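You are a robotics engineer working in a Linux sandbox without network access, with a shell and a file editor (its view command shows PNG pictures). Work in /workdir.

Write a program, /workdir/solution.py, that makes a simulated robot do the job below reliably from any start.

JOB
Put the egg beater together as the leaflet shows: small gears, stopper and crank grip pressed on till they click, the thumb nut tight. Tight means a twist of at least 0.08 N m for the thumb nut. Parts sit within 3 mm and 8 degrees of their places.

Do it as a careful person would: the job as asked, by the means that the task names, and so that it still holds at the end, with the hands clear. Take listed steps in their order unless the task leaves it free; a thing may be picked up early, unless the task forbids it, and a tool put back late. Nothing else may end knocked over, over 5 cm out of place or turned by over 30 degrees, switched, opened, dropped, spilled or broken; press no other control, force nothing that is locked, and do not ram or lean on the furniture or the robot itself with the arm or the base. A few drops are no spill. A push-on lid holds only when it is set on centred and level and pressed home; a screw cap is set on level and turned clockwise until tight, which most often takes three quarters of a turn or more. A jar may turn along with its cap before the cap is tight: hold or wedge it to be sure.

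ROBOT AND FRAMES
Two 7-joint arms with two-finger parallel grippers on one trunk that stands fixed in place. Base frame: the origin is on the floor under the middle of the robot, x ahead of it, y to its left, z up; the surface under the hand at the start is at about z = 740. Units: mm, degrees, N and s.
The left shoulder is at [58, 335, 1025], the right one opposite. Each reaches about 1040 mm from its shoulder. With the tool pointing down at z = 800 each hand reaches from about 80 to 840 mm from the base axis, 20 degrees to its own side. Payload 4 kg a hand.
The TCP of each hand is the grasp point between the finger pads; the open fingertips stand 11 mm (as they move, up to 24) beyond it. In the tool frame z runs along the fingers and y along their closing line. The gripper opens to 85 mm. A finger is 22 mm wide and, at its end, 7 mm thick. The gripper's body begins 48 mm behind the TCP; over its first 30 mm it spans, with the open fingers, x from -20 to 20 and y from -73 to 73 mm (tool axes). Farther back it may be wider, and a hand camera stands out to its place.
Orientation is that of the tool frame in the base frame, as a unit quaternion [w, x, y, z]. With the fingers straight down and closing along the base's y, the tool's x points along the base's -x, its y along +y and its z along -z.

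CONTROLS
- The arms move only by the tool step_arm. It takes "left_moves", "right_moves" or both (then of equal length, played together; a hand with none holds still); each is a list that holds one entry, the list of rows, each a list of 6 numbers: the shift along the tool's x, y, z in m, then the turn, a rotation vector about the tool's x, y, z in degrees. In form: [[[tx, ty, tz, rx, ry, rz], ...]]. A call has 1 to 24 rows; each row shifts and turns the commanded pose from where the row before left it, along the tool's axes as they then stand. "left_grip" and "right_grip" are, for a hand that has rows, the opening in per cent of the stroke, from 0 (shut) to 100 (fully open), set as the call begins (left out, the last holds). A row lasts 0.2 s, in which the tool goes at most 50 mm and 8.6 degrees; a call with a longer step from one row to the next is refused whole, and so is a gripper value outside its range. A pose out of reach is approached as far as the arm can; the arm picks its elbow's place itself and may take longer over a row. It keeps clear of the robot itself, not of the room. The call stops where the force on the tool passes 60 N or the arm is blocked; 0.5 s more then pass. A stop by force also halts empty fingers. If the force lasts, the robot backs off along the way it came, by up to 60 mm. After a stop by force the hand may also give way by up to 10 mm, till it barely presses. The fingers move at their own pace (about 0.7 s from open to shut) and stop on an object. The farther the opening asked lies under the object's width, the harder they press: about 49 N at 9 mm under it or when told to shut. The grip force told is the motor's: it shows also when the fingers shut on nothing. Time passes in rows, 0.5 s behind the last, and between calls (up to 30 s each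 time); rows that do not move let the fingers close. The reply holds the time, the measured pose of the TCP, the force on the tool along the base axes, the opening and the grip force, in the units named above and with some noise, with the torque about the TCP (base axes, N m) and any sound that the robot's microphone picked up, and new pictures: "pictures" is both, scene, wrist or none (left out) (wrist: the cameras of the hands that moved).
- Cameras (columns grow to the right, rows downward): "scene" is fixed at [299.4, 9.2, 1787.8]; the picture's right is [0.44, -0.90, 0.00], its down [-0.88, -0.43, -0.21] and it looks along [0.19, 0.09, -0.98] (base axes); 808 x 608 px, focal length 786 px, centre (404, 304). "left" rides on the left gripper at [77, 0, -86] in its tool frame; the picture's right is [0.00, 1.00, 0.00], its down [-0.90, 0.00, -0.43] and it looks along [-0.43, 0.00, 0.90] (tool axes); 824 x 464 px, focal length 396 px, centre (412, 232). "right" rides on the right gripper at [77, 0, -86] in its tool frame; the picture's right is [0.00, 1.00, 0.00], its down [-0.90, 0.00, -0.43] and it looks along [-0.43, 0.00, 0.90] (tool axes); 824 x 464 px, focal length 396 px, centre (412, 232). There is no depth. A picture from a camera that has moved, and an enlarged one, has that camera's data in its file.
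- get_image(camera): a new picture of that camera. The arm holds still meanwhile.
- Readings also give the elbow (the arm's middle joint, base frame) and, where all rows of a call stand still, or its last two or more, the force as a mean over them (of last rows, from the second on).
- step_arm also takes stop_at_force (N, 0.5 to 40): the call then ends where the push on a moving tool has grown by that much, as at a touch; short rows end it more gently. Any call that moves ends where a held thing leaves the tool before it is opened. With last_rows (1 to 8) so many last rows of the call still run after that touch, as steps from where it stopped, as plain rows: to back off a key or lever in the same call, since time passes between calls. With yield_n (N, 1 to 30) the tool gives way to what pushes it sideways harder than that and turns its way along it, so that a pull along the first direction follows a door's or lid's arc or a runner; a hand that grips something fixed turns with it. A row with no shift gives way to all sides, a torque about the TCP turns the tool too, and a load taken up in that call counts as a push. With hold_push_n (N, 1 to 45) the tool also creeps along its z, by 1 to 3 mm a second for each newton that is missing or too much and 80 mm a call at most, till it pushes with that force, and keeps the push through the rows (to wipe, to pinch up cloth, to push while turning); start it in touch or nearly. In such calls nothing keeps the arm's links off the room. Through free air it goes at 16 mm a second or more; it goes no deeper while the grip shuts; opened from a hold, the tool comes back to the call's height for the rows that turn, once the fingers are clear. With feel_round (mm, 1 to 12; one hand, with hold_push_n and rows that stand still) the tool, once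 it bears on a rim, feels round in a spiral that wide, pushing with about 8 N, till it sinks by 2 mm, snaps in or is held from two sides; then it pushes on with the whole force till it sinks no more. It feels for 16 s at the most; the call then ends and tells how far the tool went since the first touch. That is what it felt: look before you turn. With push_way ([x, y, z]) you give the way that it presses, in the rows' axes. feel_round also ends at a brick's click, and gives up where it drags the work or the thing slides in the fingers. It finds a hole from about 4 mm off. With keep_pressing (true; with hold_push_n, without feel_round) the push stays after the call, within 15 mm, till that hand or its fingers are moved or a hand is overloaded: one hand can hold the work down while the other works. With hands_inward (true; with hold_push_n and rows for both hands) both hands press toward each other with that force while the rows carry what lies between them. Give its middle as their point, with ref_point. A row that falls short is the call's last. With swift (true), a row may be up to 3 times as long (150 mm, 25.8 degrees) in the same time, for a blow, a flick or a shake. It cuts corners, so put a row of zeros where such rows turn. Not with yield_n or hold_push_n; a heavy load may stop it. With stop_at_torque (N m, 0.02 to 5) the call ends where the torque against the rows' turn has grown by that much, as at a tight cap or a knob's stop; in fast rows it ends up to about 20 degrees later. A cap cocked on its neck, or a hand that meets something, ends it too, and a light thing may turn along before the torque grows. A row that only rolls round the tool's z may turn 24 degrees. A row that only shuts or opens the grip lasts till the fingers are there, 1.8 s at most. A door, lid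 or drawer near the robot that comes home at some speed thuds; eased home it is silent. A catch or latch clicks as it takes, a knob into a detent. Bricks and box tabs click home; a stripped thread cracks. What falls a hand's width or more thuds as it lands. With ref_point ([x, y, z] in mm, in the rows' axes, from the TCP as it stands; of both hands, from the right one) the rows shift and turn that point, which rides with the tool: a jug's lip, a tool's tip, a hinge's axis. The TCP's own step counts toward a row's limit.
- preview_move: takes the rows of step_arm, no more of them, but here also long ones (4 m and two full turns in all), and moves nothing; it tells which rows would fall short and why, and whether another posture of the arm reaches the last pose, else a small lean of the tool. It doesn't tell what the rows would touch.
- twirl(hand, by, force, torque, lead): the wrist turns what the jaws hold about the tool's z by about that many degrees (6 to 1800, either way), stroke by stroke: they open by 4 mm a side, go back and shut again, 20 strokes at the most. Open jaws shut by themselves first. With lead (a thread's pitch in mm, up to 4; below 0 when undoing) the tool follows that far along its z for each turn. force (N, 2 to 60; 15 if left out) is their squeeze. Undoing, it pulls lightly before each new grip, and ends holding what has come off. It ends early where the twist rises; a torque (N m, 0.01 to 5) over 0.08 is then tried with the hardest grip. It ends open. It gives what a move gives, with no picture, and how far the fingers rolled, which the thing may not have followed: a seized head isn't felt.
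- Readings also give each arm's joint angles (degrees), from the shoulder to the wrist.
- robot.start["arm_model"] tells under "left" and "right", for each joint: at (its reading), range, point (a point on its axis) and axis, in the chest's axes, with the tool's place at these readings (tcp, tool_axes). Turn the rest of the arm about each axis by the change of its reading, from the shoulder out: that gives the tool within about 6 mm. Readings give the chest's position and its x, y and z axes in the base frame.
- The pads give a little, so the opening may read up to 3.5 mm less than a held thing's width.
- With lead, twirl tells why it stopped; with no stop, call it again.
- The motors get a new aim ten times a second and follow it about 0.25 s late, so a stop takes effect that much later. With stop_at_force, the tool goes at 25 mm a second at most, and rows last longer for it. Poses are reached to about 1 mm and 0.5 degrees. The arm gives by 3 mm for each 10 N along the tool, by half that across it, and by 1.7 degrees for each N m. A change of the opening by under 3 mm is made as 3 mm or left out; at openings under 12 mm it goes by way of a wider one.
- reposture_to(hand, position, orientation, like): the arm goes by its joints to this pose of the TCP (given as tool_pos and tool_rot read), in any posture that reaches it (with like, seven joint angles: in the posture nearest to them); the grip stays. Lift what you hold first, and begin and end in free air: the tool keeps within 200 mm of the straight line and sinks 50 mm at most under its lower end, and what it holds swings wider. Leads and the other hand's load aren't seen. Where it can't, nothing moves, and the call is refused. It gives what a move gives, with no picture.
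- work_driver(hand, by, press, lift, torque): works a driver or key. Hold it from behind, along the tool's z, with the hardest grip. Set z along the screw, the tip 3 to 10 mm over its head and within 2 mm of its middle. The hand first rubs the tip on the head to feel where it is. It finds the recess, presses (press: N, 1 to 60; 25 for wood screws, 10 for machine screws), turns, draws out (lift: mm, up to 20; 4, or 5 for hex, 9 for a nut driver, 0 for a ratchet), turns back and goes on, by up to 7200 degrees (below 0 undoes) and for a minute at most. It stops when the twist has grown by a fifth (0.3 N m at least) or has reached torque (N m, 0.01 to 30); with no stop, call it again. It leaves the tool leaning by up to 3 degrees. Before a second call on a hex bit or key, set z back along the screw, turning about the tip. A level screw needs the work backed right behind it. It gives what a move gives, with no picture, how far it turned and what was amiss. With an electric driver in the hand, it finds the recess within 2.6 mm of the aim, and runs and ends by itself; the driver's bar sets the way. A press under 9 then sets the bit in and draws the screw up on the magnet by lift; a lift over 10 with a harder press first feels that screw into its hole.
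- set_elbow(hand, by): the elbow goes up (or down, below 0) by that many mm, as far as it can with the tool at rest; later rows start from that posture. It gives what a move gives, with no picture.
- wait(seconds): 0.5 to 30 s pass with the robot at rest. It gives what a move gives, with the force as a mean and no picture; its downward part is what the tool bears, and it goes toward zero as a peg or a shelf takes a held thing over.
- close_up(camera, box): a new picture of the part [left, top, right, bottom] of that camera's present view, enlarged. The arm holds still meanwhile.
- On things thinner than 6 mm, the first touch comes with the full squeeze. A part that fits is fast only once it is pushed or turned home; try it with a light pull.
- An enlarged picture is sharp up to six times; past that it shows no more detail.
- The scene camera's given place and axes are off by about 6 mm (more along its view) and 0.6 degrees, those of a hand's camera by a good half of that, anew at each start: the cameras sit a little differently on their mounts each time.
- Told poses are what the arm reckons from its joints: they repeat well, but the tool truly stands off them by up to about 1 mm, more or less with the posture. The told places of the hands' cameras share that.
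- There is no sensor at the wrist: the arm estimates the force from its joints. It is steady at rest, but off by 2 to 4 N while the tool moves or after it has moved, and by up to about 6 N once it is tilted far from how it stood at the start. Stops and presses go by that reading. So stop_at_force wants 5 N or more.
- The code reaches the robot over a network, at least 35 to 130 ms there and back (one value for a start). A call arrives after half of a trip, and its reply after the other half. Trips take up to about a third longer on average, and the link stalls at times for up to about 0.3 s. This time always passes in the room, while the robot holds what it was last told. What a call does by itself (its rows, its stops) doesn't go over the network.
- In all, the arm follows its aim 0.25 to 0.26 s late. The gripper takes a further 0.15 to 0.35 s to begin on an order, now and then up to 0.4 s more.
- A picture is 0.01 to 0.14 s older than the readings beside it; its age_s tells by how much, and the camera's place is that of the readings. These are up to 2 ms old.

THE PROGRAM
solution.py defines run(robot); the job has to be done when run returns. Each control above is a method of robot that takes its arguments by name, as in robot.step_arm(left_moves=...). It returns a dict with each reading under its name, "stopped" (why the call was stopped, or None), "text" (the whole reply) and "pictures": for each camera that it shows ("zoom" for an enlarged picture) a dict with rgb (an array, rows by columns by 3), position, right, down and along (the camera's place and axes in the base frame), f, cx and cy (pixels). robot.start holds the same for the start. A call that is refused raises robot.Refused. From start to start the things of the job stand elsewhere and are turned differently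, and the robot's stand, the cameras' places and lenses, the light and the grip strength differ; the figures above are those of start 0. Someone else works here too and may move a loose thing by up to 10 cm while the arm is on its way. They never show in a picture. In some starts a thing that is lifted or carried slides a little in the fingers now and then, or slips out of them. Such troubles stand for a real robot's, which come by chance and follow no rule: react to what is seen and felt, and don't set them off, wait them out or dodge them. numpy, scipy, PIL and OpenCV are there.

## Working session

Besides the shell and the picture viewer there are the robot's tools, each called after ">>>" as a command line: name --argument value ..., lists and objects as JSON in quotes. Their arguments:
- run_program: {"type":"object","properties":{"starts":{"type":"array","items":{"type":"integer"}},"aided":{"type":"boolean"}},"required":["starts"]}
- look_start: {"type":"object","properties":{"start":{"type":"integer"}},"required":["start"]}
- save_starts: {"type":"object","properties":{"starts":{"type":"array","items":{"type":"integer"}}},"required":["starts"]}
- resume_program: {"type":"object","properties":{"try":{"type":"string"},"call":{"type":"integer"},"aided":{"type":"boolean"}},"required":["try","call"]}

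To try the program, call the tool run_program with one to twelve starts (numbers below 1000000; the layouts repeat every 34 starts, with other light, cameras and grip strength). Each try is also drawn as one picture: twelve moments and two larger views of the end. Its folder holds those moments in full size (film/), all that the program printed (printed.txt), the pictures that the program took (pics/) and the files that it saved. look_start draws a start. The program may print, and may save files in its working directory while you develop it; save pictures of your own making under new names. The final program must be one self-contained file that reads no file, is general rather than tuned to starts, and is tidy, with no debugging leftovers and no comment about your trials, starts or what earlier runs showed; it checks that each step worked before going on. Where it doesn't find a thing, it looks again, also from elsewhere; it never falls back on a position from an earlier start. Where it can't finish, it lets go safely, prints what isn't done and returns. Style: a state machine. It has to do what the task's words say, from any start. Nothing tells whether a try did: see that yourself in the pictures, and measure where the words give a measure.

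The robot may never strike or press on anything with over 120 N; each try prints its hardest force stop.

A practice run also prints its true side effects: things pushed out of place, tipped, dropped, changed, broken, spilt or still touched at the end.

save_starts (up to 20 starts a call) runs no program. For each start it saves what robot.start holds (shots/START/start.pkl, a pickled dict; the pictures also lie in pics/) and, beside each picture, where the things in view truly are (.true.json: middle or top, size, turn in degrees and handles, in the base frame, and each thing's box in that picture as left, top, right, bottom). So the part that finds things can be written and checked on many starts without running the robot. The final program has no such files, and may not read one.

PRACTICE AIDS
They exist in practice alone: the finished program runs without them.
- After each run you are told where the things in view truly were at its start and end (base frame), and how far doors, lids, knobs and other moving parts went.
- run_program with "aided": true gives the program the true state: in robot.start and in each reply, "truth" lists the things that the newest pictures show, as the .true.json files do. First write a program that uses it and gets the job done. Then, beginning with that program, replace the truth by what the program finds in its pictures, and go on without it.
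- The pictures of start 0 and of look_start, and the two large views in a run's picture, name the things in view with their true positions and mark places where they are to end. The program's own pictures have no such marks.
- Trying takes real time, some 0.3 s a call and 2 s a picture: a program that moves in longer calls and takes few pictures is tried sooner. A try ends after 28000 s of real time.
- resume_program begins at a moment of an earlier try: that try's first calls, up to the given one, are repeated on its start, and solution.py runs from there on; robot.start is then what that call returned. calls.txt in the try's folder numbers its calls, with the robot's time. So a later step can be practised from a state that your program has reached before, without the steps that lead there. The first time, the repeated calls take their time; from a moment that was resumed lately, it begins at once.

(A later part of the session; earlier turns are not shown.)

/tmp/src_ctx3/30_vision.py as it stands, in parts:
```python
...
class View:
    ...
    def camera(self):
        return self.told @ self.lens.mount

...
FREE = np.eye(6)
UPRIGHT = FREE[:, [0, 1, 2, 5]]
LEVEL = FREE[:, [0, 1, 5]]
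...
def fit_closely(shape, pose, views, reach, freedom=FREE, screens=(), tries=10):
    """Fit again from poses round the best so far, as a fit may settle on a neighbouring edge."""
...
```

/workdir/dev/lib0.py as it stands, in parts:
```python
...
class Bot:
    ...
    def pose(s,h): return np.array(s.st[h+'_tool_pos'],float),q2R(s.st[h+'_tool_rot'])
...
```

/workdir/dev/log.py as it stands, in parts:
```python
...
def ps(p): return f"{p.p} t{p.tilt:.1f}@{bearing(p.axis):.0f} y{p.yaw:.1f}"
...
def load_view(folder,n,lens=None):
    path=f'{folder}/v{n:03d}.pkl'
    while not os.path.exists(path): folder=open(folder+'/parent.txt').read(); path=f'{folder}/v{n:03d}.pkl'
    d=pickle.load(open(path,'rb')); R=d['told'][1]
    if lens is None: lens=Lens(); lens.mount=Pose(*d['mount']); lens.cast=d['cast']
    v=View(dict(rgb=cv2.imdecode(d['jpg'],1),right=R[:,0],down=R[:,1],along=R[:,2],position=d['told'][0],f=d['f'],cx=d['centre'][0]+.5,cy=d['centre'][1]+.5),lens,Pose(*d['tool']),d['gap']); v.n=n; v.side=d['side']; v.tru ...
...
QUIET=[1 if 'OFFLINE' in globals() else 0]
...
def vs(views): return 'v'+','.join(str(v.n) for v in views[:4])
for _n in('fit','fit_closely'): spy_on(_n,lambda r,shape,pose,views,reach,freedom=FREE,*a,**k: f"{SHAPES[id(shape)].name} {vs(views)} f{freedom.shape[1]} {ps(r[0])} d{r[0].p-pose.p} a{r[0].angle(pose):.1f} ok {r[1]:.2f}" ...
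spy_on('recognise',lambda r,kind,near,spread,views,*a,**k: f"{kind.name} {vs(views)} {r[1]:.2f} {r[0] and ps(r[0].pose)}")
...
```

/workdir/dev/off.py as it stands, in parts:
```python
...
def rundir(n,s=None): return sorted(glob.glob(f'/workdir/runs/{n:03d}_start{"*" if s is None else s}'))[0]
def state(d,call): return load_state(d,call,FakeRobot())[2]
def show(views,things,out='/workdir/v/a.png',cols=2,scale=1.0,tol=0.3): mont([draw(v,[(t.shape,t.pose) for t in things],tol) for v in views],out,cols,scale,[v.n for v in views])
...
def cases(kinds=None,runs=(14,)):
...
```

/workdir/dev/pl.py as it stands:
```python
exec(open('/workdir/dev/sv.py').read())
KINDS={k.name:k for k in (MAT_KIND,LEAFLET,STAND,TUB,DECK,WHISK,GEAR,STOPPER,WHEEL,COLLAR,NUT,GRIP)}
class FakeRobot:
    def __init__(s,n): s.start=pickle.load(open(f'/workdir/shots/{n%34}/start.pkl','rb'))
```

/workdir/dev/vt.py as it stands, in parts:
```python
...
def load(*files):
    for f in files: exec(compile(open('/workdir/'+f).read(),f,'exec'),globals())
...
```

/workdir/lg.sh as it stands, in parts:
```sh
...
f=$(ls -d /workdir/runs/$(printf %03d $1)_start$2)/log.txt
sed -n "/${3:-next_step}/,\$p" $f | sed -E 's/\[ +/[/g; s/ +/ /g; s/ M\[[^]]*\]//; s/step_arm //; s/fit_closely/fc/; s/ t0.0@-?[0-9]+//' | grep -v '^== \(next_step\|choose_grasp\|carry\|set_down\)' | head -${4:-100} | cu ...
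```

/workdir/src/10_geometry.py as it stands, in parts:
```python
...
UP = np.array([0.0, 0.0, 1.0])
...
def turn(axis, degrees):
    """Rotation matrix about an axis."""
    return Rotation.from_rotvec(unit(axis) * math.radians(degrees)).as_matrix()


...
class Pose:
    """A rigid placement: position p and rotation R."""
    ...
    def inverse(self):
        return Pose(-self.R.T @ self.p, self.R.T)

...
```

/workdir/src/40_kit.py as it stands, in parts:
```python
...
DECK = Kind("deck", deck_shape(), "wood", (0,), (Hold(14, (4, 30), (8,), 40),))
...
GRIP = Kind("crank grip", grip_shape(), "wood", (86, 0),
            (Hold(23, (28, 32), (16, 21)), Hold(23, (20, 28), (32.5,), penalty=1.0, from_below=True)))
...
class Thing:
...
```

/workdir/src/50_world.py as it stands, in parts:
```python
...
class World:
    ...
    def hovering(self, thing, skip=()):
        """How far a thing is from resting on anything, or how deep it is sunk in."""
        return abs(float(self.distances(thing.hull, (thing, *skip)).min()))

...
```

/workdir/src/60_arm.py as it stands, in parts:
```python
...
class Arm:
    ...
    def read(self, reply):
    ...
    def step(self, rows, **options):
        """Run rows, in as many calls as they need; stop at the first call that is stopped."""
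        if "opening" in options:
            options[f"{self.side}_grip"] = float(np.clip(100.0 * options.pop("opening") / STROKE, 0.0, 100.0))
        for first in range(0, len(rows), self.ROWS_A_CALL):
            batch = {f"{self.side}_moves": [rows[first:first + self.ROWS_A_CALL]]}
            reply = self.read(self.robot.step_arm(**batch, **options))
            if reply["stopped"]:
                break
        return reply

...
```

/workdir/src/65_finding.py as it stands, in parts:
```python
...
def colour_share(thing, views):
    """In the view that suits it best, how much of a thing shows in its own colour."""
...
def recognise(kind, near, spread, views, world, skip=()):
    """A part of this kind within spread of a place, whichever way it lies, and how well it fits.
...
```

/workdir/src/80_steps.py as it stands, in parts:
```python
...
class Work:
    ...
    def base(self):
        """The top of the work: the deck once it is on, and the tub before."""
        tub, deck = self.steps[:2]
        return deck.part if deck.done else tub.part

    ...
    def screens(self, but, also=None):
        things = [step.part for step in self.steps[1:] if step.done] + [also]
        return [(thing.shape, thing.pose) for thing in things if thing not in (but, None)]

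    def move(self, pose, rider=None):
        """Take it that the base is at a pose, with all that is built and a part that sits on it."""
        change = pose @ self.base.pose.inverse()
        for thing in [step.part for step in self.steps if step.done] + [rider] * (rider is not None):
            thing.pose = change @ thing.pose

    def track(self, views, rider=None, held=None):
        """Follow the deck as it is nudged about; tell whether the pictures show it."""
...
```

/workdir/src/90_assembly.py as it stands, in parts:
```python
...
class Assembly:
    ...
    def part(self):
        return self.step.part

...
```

```bash
cd /workdir && cat dev/off.py dev/vt.py mont.py; sed -n '360,368p;405,416p' runs/022_start3/log.txt | sed -E 's/\[ +/[/g; s/ +/ /g; s/step_arm //; s/fit_closely/fc/; s/ t0.0@-?[0-9]+//' | cut -c1-230
```

```text
# offline: exec(open('/workdir/dev/off.py').read())
OFFLINE=True
exec(open('/workdir/dev/vt.py').read()); load_all(); load('dev/log.py')
class FakeRobot:
    Refused=RuntimeError
    def __init__(s,n=0): s.start=pickle.load(open(f'/workdir/shots/{n%34}/start.pkl','rb'))
def rundir(n,s=None): return sorted(glob.glob(f'/workdir/runs/{n:03d}_start{"*" if s is None else s}'))[0]
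def state(d,call): return load_state(d,call,FakeRobot())[2]
def show(views,things,out='/workdir/v/a.png',cols=2,scale=1.0,tol=0.3): mont([draw(v,[(t.shape,t.pose) for t in things],tol) for v in views],out,cols,scale,[v.n for v in views])
import re
def stock(d):
    l=Loader(open(d+'/stock.pkl','rb')); l.robot=FakeRobot(); l.folder=d; job=l.load()[2]
    for m in list(re.finditer(r'fit (deck|whisk stand) v\[(.*?)\] L',open(d+'/log.txt').read())):
        th=job.world.the(KINDS[m[1]]); V=[load_view(d,n) for n in eval(m[2])]; lens=job.arms[V[0].side=='right'].lens
        for v in V: v.lens=lens
        th.pose=calibrate(th.shape,Pose((*th.pose.p[:2],759 if th.kind is DECK else 748)).spun(th.pose.yaw),V)[0]
    return job
def cases(kinds=None,runs=(14,)):
    for d in sorted(sum([glob.glob(f'/workdir/runs/{r:03d}_*') for r in runs],[])):
        if not os.path.exists(d+'/parts.pkl'): continue
        job=stock(d)
        for name,t,ns in pickle.load(open(d+'/parts.pkl','rb')):
            if kinds is None or KINDS[name] in kinds:
                V=[load_view(d,n) for n in ns]
                for v in V: v.lens=job.arms[v.side=='right'].lens
                yield d,job,KINDS[name],t,V
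# offline helpers
import pickle,sys,inspect,numpy as np
from scipy.optimize import least_squares
np.set_printoptions(precision=2,suppress=True,linewidth=160)
sys.path.insert(0,'/workdir')
from mont import mont
def load(*files):
    for f in files: exec(compile(open('/workdir/'+f).read(),f,'exec'),globals())
def draw(view,items,tol=0.2):
    im=view.rgb.copy()
    for shape,pose in items:
        m=Matches(view,shape,pose,3*tol); h=m.hits(tol)
        for u,ok in zip(view.project(m.points),h): cv2.circle(im,(int(round(u[0]*8)),int(round(u[1]*8))),12,(0,255,0) if ok else (255,0,255),-1,cv2.LINE_AA,3)
    return im
def fitdims(builder,free,poses,views,fixed={},reaches=(1.5,1.,.7,.5,.4,.3,.3),mount=None,verbose=True,prior=0.3):
    """poses: one per view (free) or a single shared pose"""
    par={k:v.default for k,v in inspect.signature(builder).parameters.items()}; par.update(fixed)
    single=not isinstance(poses,list); poses=[poses] if single else list(poses)
    for reach in reaches:
        sh=builder(**par); data=[]
        for i,v in enumerate(views):
            pose=poses[0 if single else i]; eye=pose.local(v.camera.p)
            P,T,ex=sh.edges(eye); m=Matches(v,sh,pose,reach)
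            W=pose.apply(P); idx=np.array([np.argmin(((W-q)**2).sum(1)) for q in m.points],int)
            J=[]
            for k in free:
                p2=dict(par); p2[k]+=0.01; P2=builder(**p2).edges(eye)[0]
                J.append((((P2-P)[idx]@pose.R.T)*m.normals).sum(1)/0.01 if len(P2)==len(P) else np.zeros(len(idx)))
            A=np.zeros((len(idx),6*len(poses))); j=0 if single else i
            A[:,6*j:6*j+6]=motion_rows(m.points,m.normals,pose.p)
            own=-motion_rows(v.told.local(m.points),m.normals@v.told.R,v.told.local(v.camera.p))*(mount is not None)
            data.append((m,np.hstack([np.array(J).T.reshape(len(idx),-1),own,A])))
        A=np.vstack([d[1] for d in data]); off=np.concatenate([d[0].offsets for d in data])
        damp=np.array([prior]*len(free)+[.05]*3+[2e3]*3+[.01,.01,.01,1,1,1]*len(poses)); st=np.zeros(A.shape[1])
        for _ in range(4):
            w=np.concatenate([m.weights(m.offsets-a@st) for m,a in data]); st=np.linalg.solve((A.T*w)@A+np.diag(damp),(A.T*w)@off)
        for k,s in zip(free,st): par[k]+=s
        n=len(free)
        if mount is not None:
            b=mount.nudged(st[n:n+6]); mount.p,mount.R=b.p,b.R
        poses=[p.nudged(st[n+6+6*i:n+12+6*i]) for i,p in enumerate(poses)]
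    if verbose: print(builder.__name__,{k:round(float(par[k]),2) for k in free},'agree',[round(agreement(builder(**par),poses[0 if single else i],[v]),2) for i,v in enumerate(views)])
    return par,(poses[0] if single else poses)
def rv(R): return np.degrees(Rotation.from_matrix(R).as_rotvec())
import glob,json
def load_all(upto='99'): load(*[f[9:] for f in sorted(glob.glob('/workdir/src/*.py')) if f[13:15]<=upto])
def unpack(d,mounts=None):
    R=d['told'][1]
    pic=dict(rgb=cv2.imdecode(d['jpg'],1),right=R[:,0],down=R[:,1],along=R[:,2],position=d['told'][0],f=d['f'],cx=d['centre'][0]+.5,cy=d['centre'][1]+.5)
    L=Lens(); L.mount=Pose(*d['mount']); L.cast=d.get('cast',L.cast)
    v=View(pic,mounts[d['side']] if mounts else L,Pose(*d['tool']) if d['tool'] else None,d['gap']); v.side=d['side']; return v
def truth(s):
    T={}
    for c in ('scene','left','right'):
        for t in json.load(open(f'/workdir/shots/{s%34}/pics/000_{c}.true.json'))['things']: T[(t['name'],tuple(t['centre']))]=t
    return list(T.values())

def agreement(shape,pose,views,tol=.25,screens=()):
    h=np.concatenate([Matches(v,shape,pose,3*tol,screens).hits(tol) for v in views]); return h.sum()/max(len(h),30)
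import sys,pickle,numpy as np
from PIL import Image,ImageDraw
def mont(ims,out,cols=2,scale=1.0,labels=None):
    ims=[Image.fromarray(i) if isinstance(i,np.ndarray) else i for i in ims]
    w=int(max(i.width for i in ims)*scale);h=int(max(i.height for i in ims)*scale)
    W=Image.new('RGB',(w*cols,h*((len(ims)+cols-1)//cols)))
    for k,i in enumerate(ims):
        if scale!=1: i=i.resize((int(i.width*scale),int(i.height*scale)),Image.LANCZOS)
        i=i.convert('RGB')
        if labels: ImageDraw.Draw(i).text((4,4),str(labels[k]),fill=(255,255,0))
        W.paste(i,((k%cols)*w,(k//cols)*h))
    W.save(out)
if __name__=='__main__':
    S=pickle.load(open(sys.argv[1],'rb'))
    names=sys.argv[3:] or list(S)
    mont([S[n]['rgb'] for n in names],sys.argv[2],labels=names)
== judge @627 t1355 thumb nut tight offset [0.33 -0.11] tilt 0.2 fastened True
== next_step @627 t1355 thumb nut tight 
== locate @627 t1355 crank grip pressed on 
 #628 preview short
 recognise crank grip v103,104 0.90 [493.65 42.5 757.47] t86.0@-22 y44.6
== choose_grasp @637 t1366 crank grip pressed on 
== recover @637 t1367 crank grip pressed on TROUBLE the crank grip cannot be taken as it lies at choose_grasp:2007
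== look_afresh @639 t1369 crank grip pressed on 
 find_large deck plate 1.00 [547.57 -91.84 833.28] y-97.1
 recognise crank grip v135,136 0.91 [493.52 42.65 757.48] t86.0@-22 y56.0
== choose_grasp @765 t1551 crank grip pressed on 
== recover @765 t1552 crank grip pressed on TROUBLE the crank grip cannot be taken as it lies at choose_grasp:2007
== look_afresh @767 t1554 crank grip pressed on 
 find_large deck plate 0.53 [545.65 -96.05 833. ] y-97.1
 fc deck v137,138 f4 [546.18 -95.59 826.87] y-97.1 d[0.52 0.46 -6.13] a0.0 ok 0.37
 fc deck v137,138 f3 [542.31 -92.05 833. ] y-97.1 d[-3.34 4. 0. ] a0.0 ok 0.40
== recover @776 t1568 crank grip pressed on TROUBLE the deck is not to be seen level on the tub at look_afresh:1971 find:1910
== look_afresh @776 t1568 crank grip pressed on 
 find_large deck plate 0.56 [554.8 -80.24 833. ] y-97.0
 fc deck v139,140 f4 [552.08 -85.54 834.12] y-96.8 d[-2.71 -5.3 1.12] a0.2 ok 0.19
== recover @782 t1576 crank grip pressed on TROUBLE the deck is not to be seen level on the tub at look_afresh:1971 find:1910
```

```bash
cd /workdir && cat > dev/x1.py <<'X'
exec(open('/workdir/dev/off.py').read())
d=rundir(22,8); job=state(d,821)
V=[load_view(d,n) for n in (116,119,120,147,148,149)]
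things=[s.part for s in job.work.steps[1:] if s.part]
show(V,things,cols=2,scale=0.85,tol=0.6)
for v in V: print(v.n,v.side,v.camera.p,v.lens.mount.p)
X
python3 dev/x1.py
```

```text
116 left [493.16 288.92 921.33] [-2.72  2.08  2.38]
119 left [ 462.1   173.29 1043.28] [-2.72  2.08  2.38]
120 left [ 554.48  270.31 1043.77] [-2.72  2.08  2.38]
147 left [ 694.57  307.33 1136.3 ] [-2.72  2.08  2.38]
148 left [ 465.18  239.72 1138.55] [-2.72  2.08  2.38]
149 left [ 530.24  298.55 1137.18] [-2.72  2.08  2.38]
```

View /workdir/v/a.png

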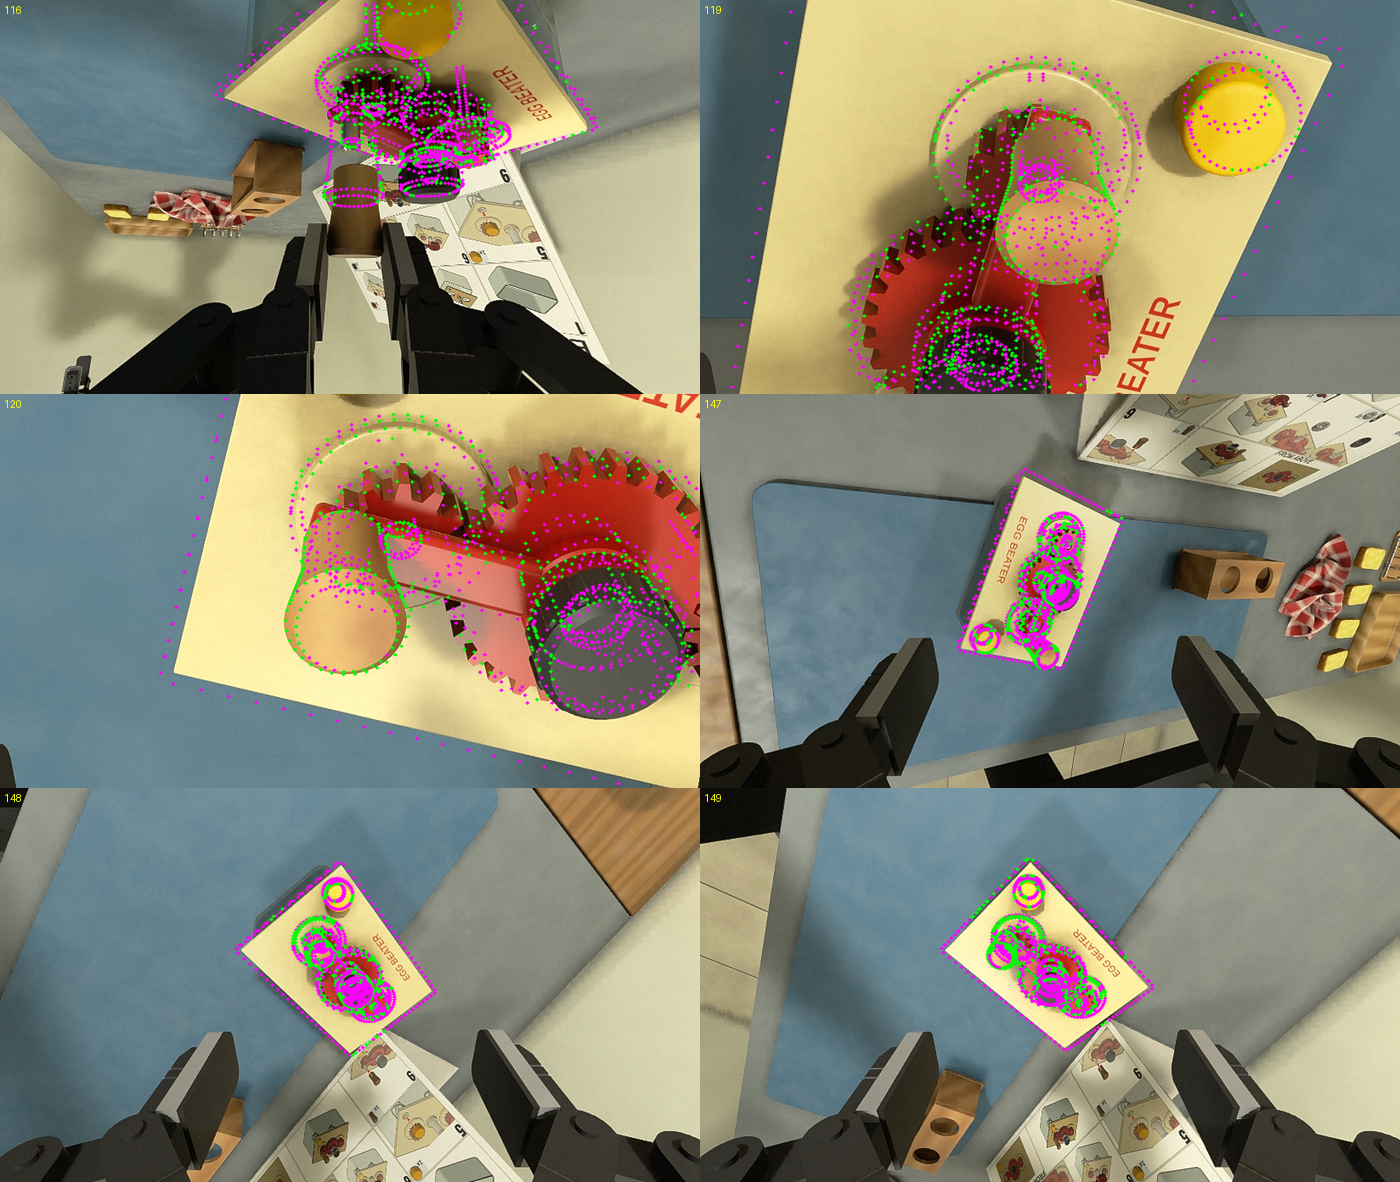

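```bash
cd /workdir && python3 - <<'X'
import re
p='src/80_steps.py'; s=open(p).read()
s=s.replace("""        change = pose @ self.base.pose.inverse()
""","""        spin = turn(UP, pose.yaw - self.base.pose.yaw)
        change = Pose(pose.p - spin @ self.base.pose.p, spin)
""")
open(p,'w').write(s)
X
cat > dev/x1.py <<'X'
exec(open('/workdir/dev/off.py').read())
import time
d=rundir(22,8); job=state(d,715)
print(np.linalg.svd(job.work.base.pose.R)[1])
for t in job.world.things: t.pose=Pose(t.pose.p,Rotation.from_matrix(t.pose.R).as_matrix())
V=[load_view(d,n) for n in (117,118)]
QUIET[0]=0
job.work.track(V,job.part)
for s in job.work.steps[2:]:
    p,m=fit_closely(s.part.shape,s.part.pose,V,4,LEVEL,job.work.screens(s.part),4); s.part.pose=p
V=[load_view(d,n) for n in (119,120)]
job.part.pose=Pose((556.29,177.25,857.86))
t=time.time();r=recognise(GRIP,job.part.middle,20,V,job.world,(job.part,));print(time.time()-t)
print(job.world.hovering(job.part), colour_share(job.part,V))
fit_closely(GRIP.shape,job.part.pose,V,3,FREE,job.world.screens(job.part.middle,(job.part,)))
show(V,[job.part,r[0]])
X
python3 dev/x1.py
```

```text
[1. 1. 1.]
   fit_closely deck v117,118 f4 [610.71 160.83 833.1 ] t0.0@0 y163.4 d[ 2.47 -1.96  0.1 ] a0.0 ok 0.98
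   fit_closely whisk v117,118 f3 [568.22 172.85 833.1 ] t0.0@0 y91.4 d[-0.85 -0.69  0.  ] a2.8 ok 0.71
   fit_closely whisk v117,118 f3 [652.9  148.29 833.1 ] t0.0@0 y36.7 d[-0.35 -0.29  0.  ] a3.6 ok 0.80
   fit_closely small gear v117,118 f3 [568.49 172.86 837.09] t0.0@0 y87.2 d[-0.97 -1.08  0.  ] a1.0 ok 0.68
   fit_closely small gear v117,118 f3 [653.08 148.73 837.09] t0.0@0 y177.5 d[ 0.56 -0.53  0.  ] a0.4 ok 0.68
   fit_closely stopper v117,118 f3 [556.46 218.74 828.12] t0.0@0 y157.5 d[ 0.21 -0.63  0.  ] a0.0 ok 0.99
   fit_closely crank wheel v117,118 f3 [615.15 157.81 837.09] t0.0@0 y163.7 d[ 1.26 -0.25  0.  ] a0.2 ok 0.41
   fit_closely collar v117,118 f3 [610.5  160.51 856.42] t0.0@0 y-59.9 d[-0.24 -0.23  0.  ] a3.7 ok 0.82
   fit_closely thumb nut v117,118 f3 [611.16 160.59 864.99] t0.0@0 y-30.4 d[0.08 0.   0.  ] a5.1 ok 0.88
   fit_closely crank grip v117,118 f3 [556.41 176.82 855.51] t0.1@-1 y-163.0 d[-1.6   2.73  0.  ] a6.2 ok 0.70
   recognise crank grip v119,120 0.30 [562.07 151.03 844.07] t89.2@83 y-7.1
2.825711727142334
0.08312255992037532 1.0
   fit_closely crank grip v119,120 f6 [555.82 177.54 858.65] t0.7@-65 y1.6 d[-0.47  0.29  0.79] a1.7 ok 0.70
```

```bash
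cd /workdir && for s in 8 3; do grep -A4 "== align" runs/022_start$s/log.txt | grep -v "set_down\|^--\|height\|#" | sed -E 's/\[ +/[/g; s/ +/ /g; s/fit_closely/fc/; s/ t0.0@-?[0-9]+//' | cut -c1-130; done; grep -c "height" runs/022_start*/log.txt
cat > dev/x1.py <<'X'
exec(open('/workdir/dev/off.py').read())
d=rundir(22,8); job=state(d,704)
print(np.linalg.svd(job.work.base.pose.R)[1])
for t in job.world.things: t.pose=Pose(t.pose.p,Rotation.from_matrix(t.pose.R).as_matrix())
V=[load_view(d,n) for n in (116,)]
QUIET[0]=0
deck=job.work.base
for fr in (UPRIGHT,LEVEL):
    p,m=fit_closely(deck.shape,deck.pose,V,5,fr,job.work.screens(deck),4)
    fit_closely(deck.shape,deck.pose,V,2,fr,job.work.screens(deck),10)
show(V,[Thing(DECK,p)],cols=1,scale=1.5)
X
python3 dev/x1.py
```

```text
== align @97 t242 deck on the tub 
 fc deck v27 f5 [605.37 165.4 848.32] t0.2@-71 y164.1 d[0.39 -0.32 -0.85] a0.5 ok 0.92
== align @133 t291 first whisk in its hole 
 fc whisk v33 f5 [563.01 176.15 901.94] t0.8@-129 y85.1 d[-0.97 -1.28 -1.39] a10.7 ok 0.71
 fc deck v34 f4 [603.78 164.73 832.65] y164.6 d[-1.58 -0.44 -0.35] a0.1 ok 0.88
== align @230 t550 second whisk in its hole 
 fc whisk v53 f5 [646.68 152.25 904.03] t0.5@32 y29.4 d[-0.37 -1.68 -0.26] a45.2 ok 0.80
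 fc deck v54 f4 [604.12 164.47 833.01] y164.6 d[-1.34 -0.89 0.01] a0.1 ok 0.92
== align @265 t607 first small gear pressed on 
 fc small gear v60 f5 [562.55 176.23 855.71] t0.2@6 y89.7 d[-1.17 -0.49 -2.14] a0.1 ok 0.95
 fc deck v61 f4 [605.28 165.59 832.83] y164.7 d[-0.5 0.33 -0.17] a0.1 ok 0.92
 fc whisk v60 f3 [563.43 177.31 832.83] y89.9 d[0.53 -0.13 0. ] a1.4 ok 0.72
== align @320 t722 second small gear pressed on 
 fc small gear v69 f5 [651.02 152.45 860.14] t0.2@-23 y-168.7 d[0.06 -0.3 0.1 ] a12.0 ok 1.00
 fc deck v70 f4 [606.33 165.47 832.87] y164.7 d[-0.79 0.67 -0.13] a0.0 ok 0.77
 fc whisk v69 f3 [649.06 154.2 832.87] y34.3 d[0. -0.53 0. ] a0.8 ok 0.82
== align @372 t839 stopper pressed in 
 fc stopper v78 f5 [551.63 219.92 841.16] t0.4@66 y151.8 d[0.46 -1.69 -1.6 ] a2.2 ok 0.90
 fc deck v79 f4 [605.02 167.65 848.66] y164.6 d[-3.17 2.79 15.66] a0.2 ok 0.61
 fc deck v79 f3 [608.01 165.64 833. ] y165.5 d[-0.18 0.79 0. ] a0.7 ok 0.63
== align @418 t941 crank wheel on the post 
 fc crank wheel v87 f5 [609.39 163.81 884.18] t0.3@-88 y164.8 d[0.8 -0.65 0.09] a0.3 ok 0.85
 fc deck v88 f4 [608.04 164.42 833.01] y164.8 d[-0.18 -0.14 0.01] a0.0 ok 0.95
== align @453 t1000 collar on the post 
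 fc collar v94 f5 [608.35 163.26 881.99] t0.3@98 y-64.1 d[-0.19 -0.63 -1.23] a3.5 ok 0.85
 fc deck v95 f4 [608.28 164.14 832.87] y164.7 d[-0.42 -0.16 -0.13] a0.0 ok 0.97
== align @493 t1061 thumb nut tight 
 fc thumb nut v101 f5 [608.8 163.25 883.87] t0.2@-167 y-42.4 d[0.64 0.05 -0.44] a12.5 ok 0.91
 fc deck v102 f4 [608.4 164.16 832.8 ] y164.7 d[0.02 0.19 -0.2 ] a0.0 ok 1.00
== align @704 t1538 crank grip pressed on 
 fc crank grip v115 f5 [557.95 176.52 878.7 ] t1.7@-177 y-156.8 d[1.68 -2.03 0.73] a20.3 ok 0.87
 fc deck v116 f4 [608.24 162.79 834.34] y163.4 d[-2.96 1.54 1.34] a0.1 ok 0.68
 fc crank wheel v116 f3 [611.42 160.02 838.33] y163.5 d[2.42 -2.67 0. ] a0.1 ok 0.82
== align @113 t268 deck on the tub 
 fc deck v31 f5 [541.08 -91.31 850.67] t0.4@91 y-90.6 d[0.28 0.42 0.19] a0.2 ok 0.95
== align @150 t326 first whisk in its hole 
 fc whisk v37 f5 [540.03 -141.94 902.41] t0.8@22 y47.9 d[-1.15 -5.68 -0.44] a26.6 ok 0.66
 fc whisk v37 f5 [542.23 -137.36 901.18] t0.6@-53 y49.7 d[1.05 -1.1 -1.67] a24.8 ok 0.74
 fc deck v38 f4 [541.7 -93.58 832.54] y-90.4 d[0.12 -0.69 -0.46] a0.1 ok 0.87
== align @187 t400 second whisk in its hole 
 fc whisk v44 f5 [542.45 -49.12 905.84] t0.3@108 y169.5 d[0.18 -0.8 1.69] a5.0 ok 0.85
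 fc deck v45 f4 [540.61 -92.37 833.29] y-90.5 d[-0.92 0.57 0.29] a0.2 ok 0.88
== align @223 t471 first small gear pressed on 
 fc small gear v51 f5 [544.08 -138.67 858.05] t0.1@-62 y134.5 d[1.63 -1.71 0.03] a0.1 ok 0.94
 fc deck v52 f4 [541.51 -92.78 833.06] y-90.3 d[-0.09 0.3 0.06] a0.0 ok 0.90
 fc whisk v51 f3 [541.72 -136.99 833.06] y58.3 d[-0.14 -0.15 0. ] a1.4 ok 0.93
== align @270 t564 second small gear pressed on 
 fc small gear v60 f5 [541.27 -48.54 856.45] t0.2@25 y-75.1 d[0.38 -0.2 -1.56] a0.1 ok 0.92
 fc deck v61 f4 [541.6 -91.93 832.96] y-90.3 d[-0.17 0.81 -0.04] a0.0 ok 0.63
 fc whisk v60 f3 [542.38 -48.91 832.96] y170.3 d[0.54 -0.72 0. ] a1.4 ok 0.88
== align @321 t670 stopper pressed in 
 fc stopper v69 f5 [504.89 -161.22 839.12] t1.9@172 y-156.6 d[3.29 -0.25 -1.48] a9.3 ok 0.89
 fc deck v70 f4 [542.25 -92.3 832.86] y-90.7 d[-0.39 0.07 -0.14] a0.1 ok 0.91
== align @369 t766 crank wheel on the post 
 fc crank wheel v78 f5 [541.73 -93.27 883.43] t0.6@79 y-90.7 d[0.57 0.16 -0.4 ] a0.5 ok 0.82
 fc deck v79 f4 [541.99 -91.21 832.77] y-90.8 d[-0.45 0.94 -0.23] a0.1 ok 0.95
== align @412 t842 collar on the post 
 fc collar v85 f5 [544.36 -92.88 881.64] t3.1@170 y3.3 d[1.45 -0.73 -1.73] a4.8 ok 0.83
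 fc deck v86 f4 [542.28 -92.03 833.04] y-90.7 d[-0.15 0.29 0.04] a0.0 ok 0.97
== align @445 t892 thumb nut tight 
 fc thumb nut v92 f5 [542.91 -91.5 883.76] t0.2@79 y55.7 d[0.9 -0.69 0.54] a4.0 ok 0.88
 fc deck v93 f4 [542.04 -91.56 832.98] y-90.6 d[0.11 0.44 -0.02] a0.0 ok 0.96
runs/022_start3/log.txt:35
runs/022_start8/log.txt:39
[1. 1. 1.]
   fit_closely deck v116 f4 [608.17 162.87 834.4 ] t0.0@0 y163.4 d[-3.03  1.62  1.2 ] a0.1 ok 0.68
   fit_closely deck v116 f4 [611.33 159.87 833.25] t0.0@0 y163.5 d[ 0.13 -1.38  0.05] a0.0 ok 0.84
   fit_closely deck v116 f3 [611.37 159.83 833.2 ] t0.0@0 y163.5 d[ 0.17 -1.42  0.  ] a0.0 ok 0.83
   fit_closely deck v116 f3 [611.37 159.83 833.2 ] t0.0@0 y163.5 d[ 0.17 -1.42  0.  ] a0.0 ok 0.83
```

```bash
cd /workdir && ls -d runs/01[1-6]_* | tr '\n' ' '; ls runs/014_start5 | grep -v '^[vs][0-9]' | tr '\n' ' '; cat dev/t_plan.py; python3 -c "
import json;d=json.load(open('shots/5/pics/000_scene.true.json'));print([t for t in d['things'] if 'whisk h' in t['name'] or 'grip' in t['name']])"; cat > dev/x1.py <<'X'
exec(open('/workdir/dev/off.py').read())
for d,job,k,t,V in cases():
    print(d[-8:],k.name,t if not isinstance(t,Thing) else ps(t.pose)); break
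print([(t.kind.name,ps(t.pose)) for t in job.world.things])
X
python3 dev/x1.py 2>&1 | tail -5 | cut -c1-900
```

```text
runs/011_start11 runs/012_start34 runs/012_start38 runs/012_start39 runs/012_start44 runs/012_start50 runs/012_start51 runs/012_start56 runs/012_start57 runs/012_start59 runs/012_start60 runs/012_start62 runs/012_start65 runs/013_start3 runs/014_start10 runs/014_start15 runs/014_start16 runs/014_start17 runs/014_start18 runs/014_start25 runs/014_start26 runs/014_start30 runs/014_start31 runs/014_start4 runs/014_start45 runs/014_start5 runs/015_start3 runs/015_start8 runs/016_start3 runs/016_start8 calls.txt film film.png log.txt parts.pkl pics printed.txt solution.py stock.pkl exec(open('/workdir/dev/pl.py').read())
SEATS=[(WHISK,Pose((44,0,0)),15,80),(WHISK,Pose((-44,0,0)),15,80),(GEAR,Pose((44,0,4)).spun(15),30,30),(GEAR,Pose((-44,0,4)).spun(15),30,30),(STOPPER,Pose((69,-40,-5)),15,30),(WHEEL,Pose((0,0,4)),360,50),(COLLAR,Pose((0,0,23)),15,30),(NUT,Pose((0,0,30)),15,30),(GRIP,Pose((58,0,22)),15,30)]
for f in sorted(glob.glob('/tmp/world*.pkl'))[int(sys.argv[1])::2]:
    s=int(f[10:-4]); w=World(); w.things=[Thing(KINDS[n],Pose(p,R)) for n,p,R in pickle.load(open(f,'rb'))]
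    for t in w.things[5:]: t.pose=t.pose.raised(max(0,(w.floor(t.hull)-t.hull[:,2]).max()))
    rb=FakeRobot(s); arms=[Arm(rb,x,w) for x in('left','right')]; out=f'{s}'; done=[]; t0=time.time()
    for kind,seat,period,rise in [(DECK,None,180,40)]+SEATS:
        goal=w.the(TUB).pose.raised(85) if kind is DECK else w.the(DECK).pose@seat
        th=[t for t in w.all(kind) if t not in done][0]; P=Planner(th,arms); p=P.to(goal,period,rise); tag=''
        if p is None or p.cost>6:
            q=P.by_way_of_mat(goal,period,rise,np.inf if p is None else p.cost-1)
            if q: tag='R'; p=q
        out+=f' | {kind.name[-4:]} '+('NONE' if p is None else f"{tag}{p.arm.side[0]}{p.grasp.lean}{'*' if p.grasp.hold.penalty else ''} {p.cost:.1f}"+('' if p.way_out[2]>.99 else 'w'))
        th.pose=p.goal if p and not tag else goal; done.append(th)
    print(out,f't{time.time()-t0:.0f}',flush=True)
[{'name': 'whisk head', 'centre': [610.0, -249.0, 786.0], 'size': [48.0, 48.0, 78.0], 'yaw': -113.0, 'tilt': 24, 'foot_top_z': [736.0, 835.0], 'box': [531, 146, 564, 170]}, {'name': 'whisk head', 'centre': [508.0, -176.0, 767.0], 'size': [48.0, 48.0, 78.0], 'yaw': -75.0, 'tilt': 79, 'foot_top_z': [727.0, 808.0], 'box': [551, 211, 604, 248]}, {'name': 'crank grip', 'centre': [635.0, -8.0, 758.0], 'size': [23.0, 23.0, 34.0], 'yaw': 107.0, 'tilt': 85, 'foot_top_z': [742.0, 774.0], 'box': [418, 244, 445, 260]}]
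_start10 thumb nut {'name': 'thumb nut', 'centre': [400.0, 285.0, 756.0], 'size': [30.0, 30.0, 16.0], 'yaw': 55.0, 'tilt': 0, 'foot_top_z': [748.0, 764.0]}
[('mat', '[455.18 115.75 740.  ] t0.0@-100 y-1.2'), ('leaflet', '[707.75 154.48 740.  ] t0.0@-128 y7.6'), ('whisk stand', '[ 553.78 -124.39  748.  ] t0.0@0 y89.0'), ('deck', '[562.51 289.16 759.  ] t0.0@0 y-170.6'), ('tub', '[420.8  -58.26 748.  ] t0.0@-96 y106.4')]
```

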